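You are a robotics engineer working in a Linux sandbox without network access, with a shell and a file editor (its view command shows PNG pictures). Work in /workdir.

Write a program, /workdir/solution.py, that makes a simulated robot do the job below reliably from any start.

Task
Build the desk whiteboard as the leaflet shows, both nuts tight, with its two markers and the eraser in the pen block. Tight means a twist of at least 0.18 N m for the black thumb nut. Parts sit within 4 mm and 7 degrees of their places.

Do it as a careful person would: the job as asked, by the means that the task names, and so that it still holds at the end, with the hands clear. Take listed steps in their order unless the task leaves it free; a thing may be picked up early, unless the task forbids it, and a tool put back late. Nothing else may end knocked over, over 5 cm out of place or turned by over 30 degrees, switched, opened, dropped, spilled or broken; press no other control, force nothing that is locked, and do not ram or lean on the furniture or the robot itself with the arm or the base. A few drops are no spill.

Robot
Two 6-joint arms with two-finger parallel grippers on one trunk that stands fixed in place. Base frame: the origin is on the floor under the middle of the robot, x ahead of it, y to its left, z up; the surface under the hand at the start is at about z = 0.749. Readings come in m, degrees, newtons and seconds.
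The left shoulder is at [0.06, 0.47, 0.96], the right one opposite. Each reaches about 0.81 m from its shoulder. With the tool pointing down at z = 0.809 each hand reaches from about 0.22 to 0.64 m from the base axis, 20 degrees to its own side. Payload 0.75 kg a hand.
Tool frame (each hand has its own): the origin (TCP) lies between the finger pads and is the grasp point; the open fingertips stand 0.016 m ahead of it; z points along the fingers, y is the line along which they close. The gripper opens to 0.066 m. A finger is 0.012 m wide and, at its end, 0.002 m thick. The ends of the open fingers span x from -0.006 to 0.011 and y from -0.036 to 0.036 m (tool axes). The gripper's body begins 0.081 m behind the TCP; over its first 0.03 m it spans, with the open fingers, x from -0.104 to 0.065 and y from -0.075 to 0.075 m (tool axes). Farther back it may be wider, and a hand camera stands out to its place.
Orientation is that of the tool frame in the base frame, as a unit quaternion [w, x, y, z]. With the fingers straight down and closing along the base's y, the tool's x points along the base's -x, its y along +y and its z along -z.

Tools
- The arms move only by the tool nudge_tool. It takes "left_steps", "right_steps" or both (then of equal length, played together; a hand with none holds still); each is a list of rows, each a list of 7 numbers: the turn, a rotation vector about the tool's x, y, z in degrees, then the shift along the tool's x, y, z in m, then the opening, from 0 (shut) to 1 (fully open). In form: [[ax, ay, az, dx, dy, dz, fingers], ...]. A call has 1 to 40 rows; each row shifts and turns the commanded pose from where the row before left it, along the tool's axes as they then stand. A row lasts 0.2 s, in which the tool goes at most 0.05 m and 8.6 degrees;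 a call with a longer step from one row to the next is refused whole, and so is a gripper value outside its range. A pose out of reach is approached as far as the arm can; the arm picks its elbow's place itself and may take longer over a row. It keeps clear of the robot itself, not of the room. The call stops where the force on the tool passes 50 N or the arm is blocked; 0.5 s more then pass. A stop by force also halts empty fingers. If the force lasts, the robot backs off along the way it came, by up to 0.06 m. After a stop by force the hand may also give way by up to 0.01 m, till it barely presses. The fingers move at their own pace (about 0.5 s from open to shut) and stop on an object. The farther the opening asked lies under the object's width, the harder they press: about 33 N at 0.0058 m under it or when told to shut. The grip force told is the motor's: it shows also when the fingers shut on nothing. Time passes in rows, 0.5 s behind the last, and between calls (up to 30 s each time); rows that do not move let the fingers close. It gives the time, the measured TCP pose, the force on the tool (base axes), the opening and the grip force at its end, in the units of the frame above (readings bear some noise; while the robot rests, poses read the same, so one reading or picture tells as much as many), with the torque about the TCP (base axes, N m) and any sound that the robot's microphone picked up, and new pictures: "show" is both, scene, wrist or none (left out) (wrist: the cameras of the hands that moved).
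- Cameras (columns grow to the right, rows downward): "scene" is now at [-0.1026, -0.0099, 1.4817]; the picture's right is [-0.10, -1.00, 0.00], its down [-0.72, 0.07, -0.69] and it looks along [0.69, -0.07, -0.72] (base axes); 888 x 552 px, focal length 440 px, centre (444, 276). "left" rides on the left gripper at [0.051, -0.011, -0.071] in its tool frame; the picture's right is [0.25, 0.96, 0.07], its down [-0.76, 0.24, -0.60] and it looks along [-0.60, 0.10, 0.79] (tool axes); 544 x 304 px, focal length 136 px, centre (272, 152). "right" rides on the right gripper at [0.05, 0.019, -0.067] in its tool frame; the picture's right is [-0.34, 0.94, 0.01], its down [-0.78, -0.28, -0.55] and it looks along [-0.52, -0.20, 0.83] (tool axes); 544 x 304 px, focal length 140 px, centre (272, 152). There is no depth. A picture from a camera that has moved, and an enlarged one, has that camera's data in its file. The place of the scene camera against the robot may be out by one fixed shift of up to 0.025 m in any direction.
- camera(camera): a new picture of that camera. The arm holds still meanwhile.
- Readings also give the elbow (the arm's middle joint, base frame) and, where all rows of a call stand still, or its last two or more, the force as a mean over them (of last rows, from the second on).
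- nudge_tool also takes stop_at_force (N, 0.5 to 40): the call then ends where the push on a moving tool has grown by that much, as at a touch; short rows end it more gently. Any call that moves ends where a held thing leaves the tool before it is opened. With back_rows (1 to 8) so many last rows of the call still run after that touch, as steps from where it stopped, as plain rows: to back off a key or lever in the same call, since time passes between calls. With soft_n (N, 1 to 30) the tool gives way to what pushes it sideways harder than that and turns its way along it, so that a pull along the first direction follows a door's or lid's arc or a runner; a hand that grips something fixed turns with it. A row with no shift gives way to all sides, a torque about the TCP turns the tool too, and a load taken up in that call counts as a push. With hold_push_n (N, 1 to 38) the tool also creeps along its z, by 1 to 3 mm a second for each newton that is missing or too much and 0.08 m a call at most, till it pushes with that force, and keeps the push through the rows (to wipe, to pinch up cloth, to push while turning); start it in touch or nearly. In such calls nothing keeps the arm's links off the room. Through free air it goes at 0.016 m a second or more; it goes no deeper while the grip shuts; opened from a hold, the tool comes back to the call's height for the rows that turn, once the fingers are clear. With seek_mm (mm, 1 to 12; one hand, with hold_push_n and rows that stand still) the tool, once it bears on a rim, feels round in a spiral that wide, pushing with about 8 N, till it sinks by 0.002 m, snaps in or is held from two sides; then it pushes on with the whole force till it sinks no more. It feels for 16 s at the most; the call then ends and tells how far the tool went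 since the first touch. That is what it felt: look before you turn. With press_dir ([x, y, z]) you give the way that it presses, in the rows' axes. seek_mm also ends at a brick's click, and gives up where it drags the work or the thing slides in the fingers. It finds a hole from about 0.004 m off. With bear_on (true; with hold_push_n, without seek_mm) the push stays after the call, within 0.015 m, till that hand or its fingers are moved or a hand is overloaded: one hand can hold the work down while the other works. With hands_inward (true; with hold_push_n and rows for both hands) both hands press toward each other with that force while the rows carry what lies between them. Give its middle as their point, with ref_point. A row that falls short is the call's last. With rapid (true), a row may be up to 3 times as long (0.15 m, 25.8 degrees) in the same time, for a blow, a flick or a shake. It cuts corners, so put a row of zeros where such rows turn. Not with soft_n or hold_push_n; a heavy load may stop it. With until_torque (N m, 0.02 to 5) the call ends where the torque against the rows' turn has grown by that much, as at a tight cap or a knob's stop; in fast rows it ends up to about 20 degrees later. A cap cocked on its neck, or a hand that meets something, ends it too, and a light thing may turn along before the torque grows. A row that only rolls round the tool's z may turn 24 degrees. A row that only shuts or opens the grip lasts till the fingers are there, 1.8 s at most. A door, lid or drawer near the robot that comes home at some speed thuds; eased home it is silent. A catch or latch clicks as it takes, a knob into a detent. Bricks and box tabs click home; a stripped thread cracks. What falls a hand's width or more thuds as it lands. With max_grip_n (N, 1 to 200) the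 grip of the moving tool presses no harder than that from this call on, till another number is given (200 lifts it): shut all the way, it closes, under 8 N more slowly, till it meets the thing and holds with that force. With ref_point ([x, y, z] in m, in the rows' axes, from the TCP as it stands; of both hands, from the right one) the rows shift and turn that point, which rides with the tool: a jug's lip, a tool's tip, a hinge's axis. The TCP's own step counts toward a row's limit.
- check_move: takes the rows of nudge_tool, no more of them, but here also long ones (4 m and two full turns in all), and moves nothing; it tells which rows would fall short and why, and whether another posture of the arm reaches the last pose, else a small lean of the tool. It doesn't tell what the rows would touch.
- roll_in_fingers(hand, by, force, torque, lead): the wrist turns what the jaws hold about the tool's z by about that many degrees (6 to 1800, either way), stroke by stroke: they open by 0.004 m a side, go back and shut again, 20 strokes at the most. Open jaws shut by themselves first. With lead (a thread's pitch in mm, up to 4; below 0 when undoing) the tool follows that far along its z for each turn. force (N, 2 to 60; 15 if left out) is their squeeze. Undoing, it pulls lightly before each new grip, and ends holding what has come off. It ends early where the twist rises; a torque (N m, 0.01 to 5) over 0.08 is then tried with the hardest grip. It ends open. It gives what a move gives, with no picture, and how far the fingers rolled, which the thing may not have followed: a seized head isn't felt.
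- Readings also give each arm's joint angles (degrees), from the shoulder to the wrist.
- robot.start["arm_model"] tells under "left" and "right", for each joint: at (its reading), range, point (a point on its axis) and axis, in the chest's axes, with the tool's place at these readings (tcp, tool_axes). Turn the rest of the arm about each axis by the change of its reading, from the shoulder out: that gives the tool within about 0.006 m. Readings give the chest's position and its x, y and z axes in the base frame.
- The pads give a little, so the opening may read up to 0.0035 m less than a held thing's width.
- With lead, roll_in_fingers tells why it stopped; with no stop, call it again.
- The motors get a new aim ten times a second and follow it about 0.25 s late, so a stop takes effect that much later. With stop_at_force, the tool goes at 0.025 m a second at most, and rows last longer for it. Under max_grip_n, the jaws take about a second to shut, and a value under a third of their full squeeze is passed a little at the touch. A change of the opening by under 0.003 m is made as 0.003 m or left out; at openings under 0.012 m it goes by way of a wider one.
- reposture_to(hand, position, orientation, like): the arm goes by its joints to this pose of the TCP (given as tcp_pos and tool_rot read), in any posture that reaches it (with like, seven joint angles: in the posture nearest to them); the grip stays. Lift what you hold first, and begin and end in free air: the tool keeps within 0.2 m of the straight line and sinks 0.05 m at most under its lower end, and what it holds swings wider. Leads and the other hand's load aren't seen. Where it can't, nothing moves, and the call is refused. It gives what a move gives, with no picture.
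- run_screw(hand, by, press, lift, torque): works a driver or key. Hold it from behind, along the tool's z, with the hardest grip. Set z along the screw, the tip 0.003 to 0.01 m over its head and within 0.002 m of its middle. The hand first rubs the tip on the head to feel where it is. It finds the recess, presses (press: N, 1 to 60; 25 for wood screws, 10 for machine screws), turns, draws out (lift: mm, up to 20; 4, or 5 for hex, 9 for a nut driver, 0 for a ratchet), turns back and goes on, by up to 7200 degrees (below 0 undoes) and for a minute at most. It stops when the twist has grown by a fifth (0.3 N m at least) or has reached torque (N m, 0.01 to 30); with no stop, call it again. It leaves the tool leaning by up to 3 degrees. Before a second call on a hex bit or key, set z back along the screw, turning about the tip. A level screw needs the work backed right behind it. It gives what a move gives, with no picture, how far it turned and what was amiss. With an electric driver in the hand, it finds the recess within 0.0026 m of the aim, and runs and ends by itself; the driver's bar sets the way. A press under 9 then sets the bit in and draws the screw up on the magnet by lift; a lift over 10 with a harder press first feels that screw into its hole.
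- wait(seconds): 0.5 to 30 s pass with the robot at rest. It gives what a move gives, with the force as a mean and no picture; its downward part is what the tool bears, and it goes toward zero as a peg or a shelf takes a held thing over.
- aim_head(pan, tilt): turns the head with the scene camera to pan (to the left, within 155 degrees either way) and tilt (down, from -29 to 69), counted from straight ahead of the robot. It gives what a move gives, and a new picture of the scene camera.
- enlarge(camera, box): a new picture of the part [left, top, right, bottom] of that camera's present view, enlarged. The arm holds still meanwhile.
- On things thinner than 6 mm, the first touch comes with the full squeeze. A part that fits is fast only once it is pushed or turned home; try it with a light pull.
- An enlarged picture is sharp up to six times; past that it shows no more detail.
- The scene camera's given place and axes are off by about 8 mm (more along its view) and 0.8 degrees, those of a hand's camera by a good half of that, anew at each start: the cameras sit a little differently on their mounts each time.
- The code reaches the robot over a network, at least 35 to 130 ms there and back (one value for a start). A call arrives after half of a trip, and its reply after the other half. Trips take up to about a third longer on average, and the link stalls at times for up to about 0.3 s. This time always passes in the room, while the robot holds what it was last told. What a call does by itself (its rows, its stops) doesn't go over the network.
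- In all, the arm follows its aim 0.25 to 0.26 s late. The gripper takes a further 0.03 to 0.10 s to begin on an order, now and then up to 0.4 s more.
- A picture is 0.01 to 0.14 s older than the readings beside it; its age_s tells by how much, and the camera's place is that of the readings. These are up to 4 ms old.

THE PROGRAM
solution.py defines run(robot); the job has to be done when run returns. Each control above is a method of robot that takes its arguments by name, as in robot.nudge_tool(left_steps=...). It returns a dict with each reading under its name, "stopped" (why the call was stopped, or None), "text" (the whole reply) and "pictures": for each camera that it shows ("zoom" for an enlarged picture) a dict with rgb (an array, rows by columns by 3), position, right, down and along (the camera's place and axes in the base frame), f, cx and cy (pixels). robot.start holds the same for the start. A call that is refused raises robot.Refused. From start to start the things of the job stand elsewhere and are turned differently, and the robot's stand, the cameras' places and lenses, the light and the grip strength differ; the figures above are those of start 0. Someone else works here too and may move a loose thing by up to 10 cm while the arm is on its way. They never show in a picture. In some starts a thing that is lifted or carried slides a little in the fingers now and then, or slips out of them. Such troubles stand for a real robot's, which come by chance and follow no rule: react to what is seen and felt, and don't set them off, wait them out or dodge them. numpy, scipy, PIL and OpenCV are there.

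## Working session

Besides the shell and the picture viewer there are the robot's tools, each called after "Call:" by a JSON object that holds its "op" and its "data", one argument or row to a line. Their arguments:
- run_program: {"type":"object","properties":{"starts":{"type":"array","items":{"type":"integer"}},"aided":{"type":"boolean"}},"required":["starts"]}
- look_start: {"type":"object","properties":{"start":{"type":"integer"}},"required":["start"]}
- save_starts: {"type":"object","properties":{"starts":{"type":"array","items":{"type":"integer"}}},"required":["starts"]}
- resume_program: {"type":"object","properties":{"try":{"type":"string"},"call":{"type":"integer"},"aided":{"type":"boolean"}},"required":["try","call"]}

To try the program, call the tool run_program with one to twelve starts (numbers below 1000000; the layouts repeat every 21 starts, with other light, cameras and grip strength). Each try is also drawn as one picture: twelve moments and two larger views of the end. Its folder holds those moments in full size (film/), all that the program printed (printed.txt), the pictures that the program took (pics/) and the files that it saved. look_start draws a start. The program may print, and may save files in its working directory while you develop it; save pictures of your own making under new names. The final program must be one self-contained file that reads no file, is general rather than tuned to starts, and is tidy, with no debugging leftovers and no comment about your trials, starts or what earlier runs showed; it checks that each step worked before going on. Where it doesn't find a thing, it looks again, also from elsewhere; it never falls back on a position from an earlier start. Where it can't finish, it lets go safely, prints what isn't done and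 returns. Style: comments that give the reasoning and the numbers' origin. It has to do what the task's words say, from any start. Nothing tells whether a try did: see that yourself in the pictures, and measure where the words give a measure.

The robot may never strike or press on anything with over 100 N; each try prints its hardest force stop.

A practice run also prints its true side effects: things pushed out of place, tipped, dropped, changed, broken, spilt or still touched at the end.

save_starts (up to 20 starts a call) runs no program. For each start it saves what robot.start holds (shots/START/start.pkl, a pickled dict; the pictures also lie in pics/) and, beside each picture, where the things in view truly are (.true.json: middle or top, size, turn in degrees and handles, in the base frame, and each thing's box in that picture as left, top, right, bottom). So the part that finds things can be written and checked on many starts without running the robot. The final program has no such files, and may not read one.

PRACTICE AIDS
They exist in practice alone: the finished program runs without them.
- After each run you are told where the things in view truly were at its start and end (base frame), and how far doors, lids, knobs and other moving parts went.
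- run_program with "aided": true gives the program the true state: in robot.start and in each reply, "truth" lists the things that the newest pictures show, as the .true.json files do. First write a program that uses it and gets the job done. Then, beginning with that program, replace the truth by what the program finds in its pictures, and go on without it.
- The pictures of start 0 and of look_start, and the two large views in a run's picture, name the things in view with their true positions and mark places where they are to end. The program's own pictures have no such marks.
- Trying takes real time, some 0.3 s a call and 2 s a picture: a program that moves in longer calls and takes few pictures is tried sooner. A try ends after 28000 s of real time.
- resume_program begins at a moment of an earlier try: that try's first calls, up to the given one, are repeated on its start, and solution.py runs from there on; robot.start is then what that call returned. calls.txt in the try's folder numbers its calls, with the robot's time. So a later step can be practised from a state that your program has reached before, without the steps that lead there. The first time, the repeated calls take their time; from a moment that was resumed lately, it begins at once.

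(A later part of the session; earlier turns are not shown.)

```bash
cd /workdir && ls && wc -l src/*.py && cat x.sh st.sh lg.sh
```

```text
all.sh
bak
data
det.sh
exp
lg.sh
ms.sh
pics
runs
shots
show.py
solution.py
src
st.sh
start0
v
x.sh
   255 src/a_geometry.py
   244 src/b_fitting.py
   144 src/c_kit.py
   237 src/d_kinematics.py
   196 src/e_arm.py
   324 src/f_cell.py
   408 src/g_finding.py
   225 src/h_plan.py
   152 src/i_jobs.py
   425 src/j_work.py
    43 src/k_run.py
    24 src/kin0.py
    19 src/plot.py
  2696 total
cat src/[a-k]_*.py exp/devrun.py exp/hook.py exp/$1.py > solution.py
python3 -c "import ast;ast.parse(open('solution.py').read())"
# st.sh RUNPATTERN : steps and setbacks
for d in runs/$1*; do echo "## $d $(grep ===== $d/out.txt | sed -E 's/^\[([0-9]+) .*===== (.*)/\2@\1/' | tr '\n' ' ') $(tail -1 $d/out.txt)"; grep 'SETBACK\|CRASH\|aside\|Giving\|!!\|gone' $d/out.txt | sed -E 's/^\[([0-9]+) t[0-9]+ w[0-9]+ c[0-9]+\] */\1 /; s/:[0-9]+//g; s/ < (step|<lambda>).*//' | cut -c1-${2:-170} | head -${3:-14}; done
# lg.sh RUN_startN FROM TO [width]   (call numbers)
awk -v a=$2 -v b=$3 '{n=substr($1,2)+0; if($1~/^\[/)m=n; if(m>=a&&m<=b)print}' runs/$1/out.txt | grep -v '^Setback' | sed -E 's/^\[([0-9]+) t[0-9]+ w[0-9]+ c[0-9]+\] */\1 /; s/ +/ /g; s/\[ /[/g; s/ \]/]/g; s/([0-9]\.[0-9])[0-9]( |\])/\1\2/g; s/M \[[^]]*\] //' | cut -c1-${4:-170}
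```

```bash
cd /workdir && cat src/j_work.py src/k_run.py
```

```text
# ----------------------------------------------------------------------------
# The handwork.
# ----------------------------------------------------------------------------
PITCH = 1.0         # of the studs' thread; a nut is down after some six turns
EMPTY = 2.0         # fingers shut closer than this hold nothing: the thinnest parts read 5 mm
# Where a part may be set down (x0, x1, y0, y1, z): on the board; a nut also on the foot's plate or the
# sign's holder, from which a hand can take it with a flat lean.
LEDGES = [(-200, 60, -300, 300, 0), (-50, -35, -135, 135, PLATE), (-188, -188, -178, -162, 14)]
TIGHT = 0.28        # N m: the 0.18 that the task asks for, and the reading's error on top


def grip_doubt(arm, mm, degrees):
    """Between the fingertips a part can slide and swing, but hardly shift across them."""
    return doubt_about(arm.load, arm.hand.T @ pose(PAD), spread([mm, 0.6, mm], [0.5 * degrees, degrees, 0.3 * degrees]))


class Builder:
    def __init__(self, cell):
        self.cell, self.done, self.job = cell, {}, None

    def log(self, arm, tag, job=None):  #DEV
        self.cell.robot.say("   ", tag, "err", tw(forward(arm.root, arm.planned), arm.hand.T), "F", np.round(arm.force), "M", arm.torque, "gap %.1f" % arm.gap, *(("h %.1f" % job.height(), "keys", ((job.keys(job.part.T) - job.keys(job.seat(job.height()))) @ self.cell.foot.T[:3, :3]).ravel()) if job else ()))  #DEV

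    def holder(self, part):
        return next((arm for arm in self.cell.arms if arm.load is part), None)

    def close_on(self, arm, T, width, span):
        """Bring the open fingers from their stand-off round a part, and shut them."""
        def good():
            miss = twist_between(T, arm.hand.T)
            return norm(miss[:3] @ T[:3, :3] / (2.2, 1.5, 2.2)) < 1 and norm(miss[3:]) < 1.2 * DEG

        arm.follow(arm.line(back(T, 20)), 0.4)
        self.log(arm, "near")  #DEV
        arm.follow(arm.line(T, 6), 0.35)
        self.log(arm, "at")  #DEV
        if not good():
            arm.arrive(T, 6 * T[:3, 2], good, 3)
        globals().get("WIDTH", {})[arm.name] = width  #DEV
        arm.grip(0, max_grip_n=200)
        self.log(arm, "shut on %.1f" % width)  #DEV
        if not max(width - 3.5, EMPTY) < arm.gap < span + 2.5:
            raise Setback(f"the {arm.name} fingers shut to {arm.gap:.1f} mm on a part of {width:.1f} mm")

    def take(self, plan):
        cell, part = self.cell, plan.part
        _, arm, q, grip, square, width, span, opening, _ = plan.first_grip()
        cell.park(cell.other(arm))
        arm.opening = opening
        globals().get("WIDTH", {})[arm.name] = 0  #DEV
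        part.bad_grips.append(part.T @ grip)      # till it has proved good
        cell.go(arm, q)
        self.log(arm, "pre")  #DEV
        cell.robot.tag = "take"  #DEV
        before = part.T
        fit = cell.survey({part: lying_doubt(part, 1.2)},
                          [(arm.camera, None), (arm.camera, corners(part), 3), (cell.eye, corners(part), 5)])
        cell.robot.say("    moved", tw(before, part.T), "least %.2f" % fit.least_support(part))  #DEV
        if fit.least_support(part) < 0.38:
            part.T = before
            raise Setback(f"the {part.name} is no longer where it was")
        T = part.T @ grip
        self.close_on(arm, T, width, span)
        part.attach(arm.hand)
        arm.load, arm.way_out = part, up(T, plan.job.lift)
        arm.follow(arm.line(arm.way_out, 6), 0.5)
        self.log(arm, "lifted")  #DEV
        if span > width + 1:
            # The gap tells how far the part has turned square to the fingers; the pads give by about 1 mm.
            turn = twist_between(part.local, inverse(square) @ grip @ part.local)
            part.local = twisted(part.local, np.clip((span - 1 - arm.gap) / (span - width), 0, 0.8) * turn)
            self.check_grip(arm, (3, 20))
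        self.check_grip(arm)
        part.bad_grips, part.mirages = [], []

    def measure_load(self, arm, doubt, views, mates=()):
        """See how a part sits in the fingers; it may have slid."""
        part = arm.load
        before = part.local  #DEV
        for mm, degrees in ((5, 7), (14, 12)):
            fit = self.cell.survey({part: grip_doubt(arm, *doubt), **dict(mates)}, views, {part: grip_doubt(arm, mm, degrees)})
            self.cell.robot.say("    slid", tw(pose(PAD), part.local @ inverse(before) @ pose(PAD)), "least %.2f" % fit.least_support(part))  #DEV
            if arm.gap < EMPTY:
                raise Setback(f"the {part.name} has slipped out of the fingers")
            if fit.least_support(part) > 0.38:
                return
        raise Setback(f"the {part.name} is not to be made out in the fingers")

    def check_grip(self, arm, doubt=(0.6, 3)):
        self.cell.robot.tag = "held"  #DEV
        self.measure_load(arm, doubt, [(arm.camera, corners(arm.load), 3), (self.cell.eye, corners(arm.load), 5)])

    def hand_over(self, plan, giver, grip, width, postures):
        cell, part, taker = self.cell, giver.load, self.cell.other(giver)
        cell.robot.say("  hand over", grip[:3, 3], "z", grip[:3, 2], "y", grip[:3, 1], np.rint(np.array(postures) / DEG).tolist())  #DEV
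        cell.go(giver, postures[0])
        taker.opening = min(width + ROOMY, OPEN)
        globals().get("WIDTH", {})[taker.name] = 0  #DEV
        self.check_grip(giver)
        cell.go(taker, backward(taker.base, part.T @ plan.stand_off(grip, width), np.sign(postures[1][4])))
        self.log(taker, "pre")  #DEV
        cell.robot.tag = "over"  #DEV
        self.measure_load(giver, (1, 1), [(camera, corners(part), 4) for camera in (taker.camera, giver.camera, cell.eye)])
        self.close_on(taker, part.T @ grip, width, width)
        giver.note(cell.robot.wait(seconds=0.5))
        taker.load = part
        self.let_go(plan, giver, taker.hand, ROOMY)
        cell.park(giver)
        self.check_grip(taker)

    def aim_at_seat(self, job, arm, mm, degrees):
        cell, part = self.cell, job.part
        spots = np.stack([job.keys(part.T), job.keys(job.seat(job.depth))], 1)
        spots = [spots] if np.ptp(spots, axis=0).max() < 100 else spots
        views = [(arm.camera, None)] + [(camera, around(s, 22), 6) for s in spots for camera in (arm.camera, cell.eye)
                                        if camera.lens.shows(s).any()]
        mates = [m.T for m in job.mates]  #DEV
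        self.measure_load(arm, (mm, degrees), views, job.loose_mates())
        self.follow_posts()
        cell.robot.say("    mates", *[tw(T, m.T) for T, m in zip(mates, job.mates) if m in cell.parts])  #DEV

    def follow_posts(self):
        for job in self.done.values():
            if isinstance(job, SlatJob):
                job.part.T = job.seat(0)
            elif isinstance(job, PostJob):
                job.part.T = pose(job.seat(0)[:3, 3], job.part.T[:3, :3])

    def lower(self, job, arm, low, pitch):
        """Bring the part from over its place down to low over its seat."""
        def tool(height, step=np.eye(4)):
            return job.guide(height, low, pitch) @ step @ inverse(job.part.local)

        def behind():
            return arm.hand.T[2, 3] - forward(arm.root, arm.planned)[2, 3]

        def inside():
            self.cell.robot.tag = "inside"  #DEV
            self.aim_at_seat(job, arm, 1.0, 1.5)
            self.log(arm, "inside?", job)  #DEV
            return job.height() < height + 3.5

        height = max(low, job.depth - 10)
        way = job.entry(job.depth + 3, height)
        for again in range(3):
            over = tool(way[0][0] + 7, way[0][1])
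            arm.follow(arm.line(up(over, 8)) + arm.line(over, 5, up(over, 8)), 0.4)
            self.log(arm, "near", job)  #DEV
            self.cell.robot.tag = "near"  #DEV
            if again:
                self.cell.follow_foot()
            self.aim_at_seat(job, arm, 0.6, 0.6)
            arm.arrive(tool(*way[0]), -7 * EZ, lambda: job.sideways(way[0][1]) < 1)
            self.log(arm, "entry", job)  #DEV
            arm.follow([arm.posture(tool(*row)) for row in way[1:]])
            self.log(arm, "to %.0f" % height, job)  #DEV
            for radius in (2, 3, 4, 0):
                entered = behind() < 3 and inside()
                if entered or not radius:
                    break
                self.wiggle(arm, tool(height), radius)
                self.log(arm, "wiggle", job)  #DEV
            if entered and job.sideways() < 4:
                break
        else:
            raise Setback(f"the {job.part.name} does not go in")
        while height > low:
            heights = np.linspace(height, max(low, height - 20), 6)
            height = heights[-1]
            weak = {"max_grip_n": 4} if pitch and height < low + 60 else {}
            arm.follow([arm.posture(tool(h)) for h in heights[1:]], **weak)
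            self.log(arm, "to %.0f" % height, job)  #DEV
            for radius in (2, 3, 4):
                if behind() < 3.5:
                    break
                self.wiggle(arm, tool(height + max(0, behind() - 6)), radius)
                arm.follow(arm.line(tool(height), 4))
                self.log(arm, "wiggle", job)  #DEV
            if behind() > 5 and height > low + 12:
                raise Setback(f"the {job.part.name} sticks on its way in")
        if low == 0 and not pitch:
            # Pressing from a leaning hand also pushes the foot along, so it is done only as far as needed.
            arm.follow(arm.line(tool(-2.5), 4))
            if job.height() > 1.3:
                arm.follow(arm.line(tool(-job.PRESS), 4))
            self.log(arm, "pressed", job)  #DEV

    def wiggle(self, arm, T, radius):
        """Circle about a pose. A part that hangs on an edge of its lead-in then passes over its hole."""
        swell = np.minimum(1, 3 * np.sin(np.linspace(0, math.pi, 18)[1:]))
        arm.follow([arm.posture(shifted(T, radius * s * rz(0.8 * k) @ EX)) for k, s in enumerate(swell)])

    def insert(self, plan, arm, end):
        self.lower(plan.job, arm, *end)
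        self.let_go(plan, arm, plan.job.bearer(), SNUG)
        self.cell.park(arm)

    def check_seated(self, job, height=0.0):
        cell, part, mates = self.cell, job.part, job.loose_mates()
        cell.follow_foot()
        part.T = job.seat(height)
        cell.robot.tag = "seated"  #DEV
        views = [(cell.eye, around(corners(part), 30))] + [(cell.eye, corners(mate)) for mate in mates]
        fit = cell.survey({part: spread([0.7, 0.7, 2], [0.7, 0.7, 0.4]), **mates}, views,
                          {part: spread([0.7, 0.7, 15], [4, 1, 0.5])})
        cell.robot.say("  seated", tw(job.seat(height), part.T), "h %.1f" % job.height(), "sup %.2f least %.2f" % (fit.support(part)[0], fit.least_support(part)))  #DEV
        self.follow_posts()
        if fit.least_support(part) < 0.35 or job.height() > height + 3.5:
            part.attach(cell.board)
            part.sways = True
            raise Setback(f"the {part.name} is not in its place")

    def let_go(self, plan, arm, bearer, wider):
        part, grip = arm.load, inverse(arm.load.local)
        away = inverse(grip) @ plan.stand_off(grip, arm.gap)
        part.attach(bearer)
        arm.load = None
        # Ease off first, or the hand would spring on as the fingers open.
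        if norm(twist_between(arm.hand.T, forward(arm.root, arm.planned))[:3]) > 3:
            arm.follow(arm.line(arm.hand.T))
        arm.way_out = forward(arm.root, arm.planned) @ away
        arm.grip(arm.gap + wider)
        self.log(arm, "open")  #DEV
        arm.follow(arm.line(arm.way_out, 10))

    def tighten(self, job):
        """Turn a nut down, stroke by stroke.

        The grip is a slip clutch, good for about 0.02 N m per newton; it is raised till the twist is enough."""
        cell, nut = self.cell, job.part
        width = 26 * cell.scale
        nut.T = job.seat(-job.THREAD)
        arm, stroke, q = best_swing(cell, nut, width + ROOMY)
        cell.robot.say("  swing", arm.name, 8 * len(stroke) - 8, "lean %.0f" % (math.acos(min(1, -stroke[0][2, 2])) / DEG), np.rint(q / DEG))  #DEV
        nut.T = job.seat(0)
        cell.park(cell.other(arm))
        arm.opening = width + ROOMY
        cell.go(arm, q)
        cell.robot.tag = "nut"  #DEV
        cell.survey({nut: spread([0.3, 0.3, 2], 0.5), **job.loose_mates()},
                    [(arm.camera, None)] + [(camera, around(nut.middle, 35)) for camera in (arm.camera, cell.eye)])
        height, squeeze, idle, firm = job.height(), 17.0, None, 0
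        cell.robot.say("  nut at %.1f" % height)  #DEV
        arm.follow(arm.line(job.seat(height) @ stroke[0]), 0.4)
        turn = (len(stroke) - 1) * 8 / 360
        for turns in np.arange(0, 7.5 + 7 * turn, turn):
            postures = list(arm.posture(job.seat(max(height - PITCH * turns, -job.THREAD)) @ stroke))
            if turns:
                arm.follow([arm.planned] + postures[-2::-1], 0.2)
                arm.opening = 0.0
            arm.follow([arm.planned] + postures[1:], max_grip_n=squeeze)
            arm.opening = width + ROOMY
            if not turns:
                idle = arm.torque[2]       # the first stroke is made with open fingers: it shows the joints' friction
                continue
            twist = arm.torque[2] - idle
            if turns < 2.5 * turn or twist > 0.07: self.log(arm, "turns %.1f sq %.0f twist %.2f" % (turns, squeeze, twist))  #DEV
            firm = firm + 1 if twist > TIGHT else 0
            if firm == 2 or abs(arm.gap - width) > 3:
                break
            if not firm and (twist > 0.12 or turns > 7):
                squeeze = min(1.25 * squeeze, 40)
        arm.grip(arm.opening)
        arm.follow(arm.line(back(forward(arm.root, arm.planned))))
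        cell.park(arm)
        if firm < 2:
            raise Setback("the nut does not come tight")

    def bring(self, plan):
        cell, part = self.cell, plan.part
        if not self.holder(part):
            self.take(plan)
        for _ in range(7):
            arm = self.holder(part)
            cost, q, end = plan.rate_building(arm, plan.grips.turns @ inverse(part.local), arm.gap)
            k = np.argmin(cost + 0.3 * np.abs(q - arm.planned).max(1))
            cell.robot.say("  build", arm.name, "%.1f" % cost[k], "end", end[k], np.rint(q[k] / DEG))  #DEV
            if not cost[k] < plan.building[cell.other(arm)].min() + 9:
                onward = plan.onward(arm, inverse(part.local), arm.gap, True)
                if onward[0] < cost[k] + 3:
                    self.hand_over(plan, arm, *onward[1:])
                    continue
                if cost[k] == np.inf:
                    break
            part.local = part.local @ inverse(plan.grips.turns[k])
            cell.park(cell.other(arm))
            cell.go(arm, q[k])
            cell.robot.tag = "hover"  #DEV
            before = corners(part) - arm.hand.T[:3, 3]
            self.aim_at_seat(plan.job, arm, 1.5, 2.5)
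            # If it has slid on the way, the hand may no longer have room to put it in.
            slid = np.abs(corners(part) - arm.hand.T[:3, 3] - before).max() > 4
            cost, _, ends = plan.rate_building(arm, inverse(part.local)[None], arm.gap)
            if not slid or cost[0] < np.inf:
                return self.insert(plan, arm, ends[0] if slid else end[k])
        raise Setback(f"the {part.name} can't be put in as it is held")

    def free_spots(self, part, R, ledge):
        """A few poses (board's frame, nominal sizes) at which the part rests on a ledge with room about it."""
        cell, (x0, x1, y0, y1, z) = self.cell, ledge
        xyz = RANDOM.uniform((x0, y0, z), (x1, y1, z), (1500, 3)) - EZ * (part.shape.corners @ R[2]).min() / cell.scale
        places = poses(xyz, about(2, RANDOM.uniform(-math.pi, math.pi, len(xyz))) @ R)
        T = cell.board.T @ poses(cell.scale * xyz, places[:, :3, :3])
        middles, axes, halves = cell.obstacles(without=[part])
        higher = middles[:, 2] + (np.abs(axes[:, 2]) * halves).sum(1) > cell.spot(0, 0, z + 1)[2]
        room = clearance(placed(T, part.shape.hulls), (middles[higher], axes[higher], halves[higher]), 40)
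        # Both arms reach best straight ahead of the robot, at about 0.4 m.
        dislike = np.where(room > 8, 4000 / np.maximum(room, 1) + np.linalg.norm(T[:, :2, 3] - (400, 0), axis=1), np.inf)
        for _ in range(4):
            k = np.argmin(dislike)
            if dislike[k] < np.inf:
                yield places[k]
            dislike += 150 * (np.linalg.norm(xyz - xyz[k], axis=1) < 50)

    def set_aside(self, part, later=None):
        """Set a part down on a free spot, if possible one from which the plan later is easy."""
        cell, arm, before = self.cell, self.holder(part), part.local
        best = np.inf, None
        for R, ledge in itertools.product([STANDING] + [LYING, LYING.T, UPSIDE_DOWN] * bool(arm),
                                          LEDGES if part.recipe is nut_shape else LEDGES[:1]):
            for place in self.free_spots(part, R, ledge):
                if best[0] < 16:
                    break
                plan = Plan(cell, RestJob(cell, part, [cell.board], place))
                cost = plan.rate_building(arm, plan.grips.turns @ inverse(before), arm.gap)[0].min() if arm else plan.outlook()
                cell.robot.say("    spot", place[:3, 3], "%.1f" % cost)  #DEV
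                if later and cost < np.inf:
                    part.T = plan.job.seat(0)
                    cost, part.local = cost + later.outlook(), before
                best = min(best, (cost, plan), key=lambda option: option[0])
        cost, plan = best
        cell.robot.say("  aside", part.name, "%.1f" % cost, plan and plan.job.place[:3, 3])  #DEV
        if plan:
            self.bring(plan)
            part.T, part.sways = plan.job.seat(0), False
        return bool(plan)

    def fetch(self, name):
        """The plan for a step, with the loose part that is the easiest to have for it."""
        cell = self.cell
        kind, Kind, mates, place = STEPS[name]
        mates = [self.done[mate].part for mate in mates] or [cell.foot]
        parts = [p for p in cell.parts if p.name == kind and p.parent is cell.board]
        if not any(p.found for p in parts):
            seek(cell, parts[0], 10)
        plans = [Plan(cell, Kind(cell, p, mates, place)) for p in parts if p.found]
        if not plans:
            raise Setback(f"the {kind} is not to be found")
        plan = min(plans, key=Plan.outlook) if len(plans) > 1 else plans[0]
        inspect(cell, plan.part)
        return plan

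    def step(self, name):
        """One try at a step of the leaflet, from where the last try has left it."""
        cell = self.cell
        for arm in cell.arms:
            cell.park(arm)
        look_again(cell)
        if self.job is None or self.job.part.parent is cell.board:
            plan = self.fetch(name)
            self.job = plan.job
            # A nut is too small for two hands at once: it changes hands by way of the board.
            if plan.part.recipe is nut_shape and plan.outlook() > 14 and self.set_aside(plan.part, plan):
                inspect(cell, plan.part)
            self.bring(plan)
        elif self.holder(self.job.part):
            self.bring(Plan(cell, self.job))
        job = self.job
        job.part.sways = not isinstance(job, BlockJob)
        self.check_seated(job)
        if isinstance(job, NutJob):
            self.tighten(job)
            self.check_seated(job, -job.THREAD)
        self.done[name], self.job = job, None

    def clear_the_back(self):
        """Fetch what lies behind the foot, where the frame will bar the way to it."""
        cell = self.cell
        for part in cell.parts:
            x, y, _ = apply(inverse(cell.foot.T), part.middle)
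            if self.holder(part):
                self.set_aside(part)
            elif part.found and x > FRAME_X and abs(y) < 175:
                inspect(cell, part)
                self.set_aside(part)

    def recover(self):
        """After a setback: get the hands into free air. A hand that still has its part keeps it."""
        cell = self.cell
        cell.read_arms()
        for arm in cell.arms:
            if arm.load and (arm.gap < EMPTY or arm.load.parent is not arm.hand):
                if arm.load.parent is arm.hand:
                    arm.load.attach(cell.board)
                    arm.load.found = False
                arm.load = None
        for arm in sorted(cell.arms, key=lambda arm: bool(arm.load)):
            if arm.lost_track:
                arm.reposture(arm.q)
            if arm.opening == 0:
                arm.grip(0 if arm.load else arm.gap + SNUG, max_grip_n=200)
            way_out, arm.way_out = arm.way_out, None
            if way_out is not None:
                arm.follow(arm.line(way_out))
            if not arm.load:
                cell.park(arm)

    def persist(self, action, tries=7):
        troubles = (Setback, self.cell.robot.Refused)
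        for n in range(tries):
            try:
                if n:
                    self.recover()
                # What has failed twice in the same grip is set down and taken anew.
                for arm in self.cell.arms:
                    if n in (2, 4) and arm.load:
                        self.set_aside(arm.load)
                return action()
            except troubles as trouble:
                print("Setback:", trouble)
                self.cell.robot.say("SETBACK", trouble, " < ".join("%s:%d" % (f.name, f.lineno) for f in traceback.extract_tb(trouble.__traceback__)[::-1]))  #DEV
                if n == tries - 1:
                    raise


def get_bearings(cell):
    """Clear the view, find the board and the parts, and learn how the arms' readings are off."""
    if not cell.board.found:
        for arm in cell.arms:
            arm.reposture(arm.q)
            arm.follow(arm.line(up(arm.hand.T, max(1080 - arm.hand.T[2, 3], 0)), 25))
        for arm in cell.arms:
            cell.park(arm)
        # Straight ahead the whole desk is in view; a second try looks from a little aside.
        reply = cell.robot.aim_head(pan=RANDOM.uniform(-4, 4), tilt=45)
        cell.eye.T = camera_pose(reply["pictures"]["scene"])
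        first_look(cell)
        cell.calibration = Calibration(cell)
    for arm in cell.arms:
        cell.tour(arm)
    for part in cell.parts:
        if not part.found:
            seek(cell, part, 4)


def run(robot):
    cell = Cell(robot)
    builder = Builder(cell)
    try:
        builder.persist(lambda: get_bearings(cell), 3)
        robot.checkpoint(builder, "cal")  #DEV
        builder.persist(builder.clear_the_back)
        for name in STEPS:
            robot.say("=====", name)  #DEV
            builder.persist(lambda: builder.step(name))
            robot.checkpoint(builder, name)  #DEV
        print("The whiteboard is built.")
    except (Setback, robot.Refused) as trouble:
        print(f"Giving up, as {trouble}. Not done:", ", ".join(name for name in STEPS if name not in builder.done))
        try:
            builder.recover()
            for arm in cell.arms:
                if arm.load and not builder.set_aside(arm.load):
                    print(f"There is no safe place to let go of the {arm.load.name}.")
        except (Setback, robot.Refused) as trouble:
            print("The hands could not be cleared, as", trouble)
```

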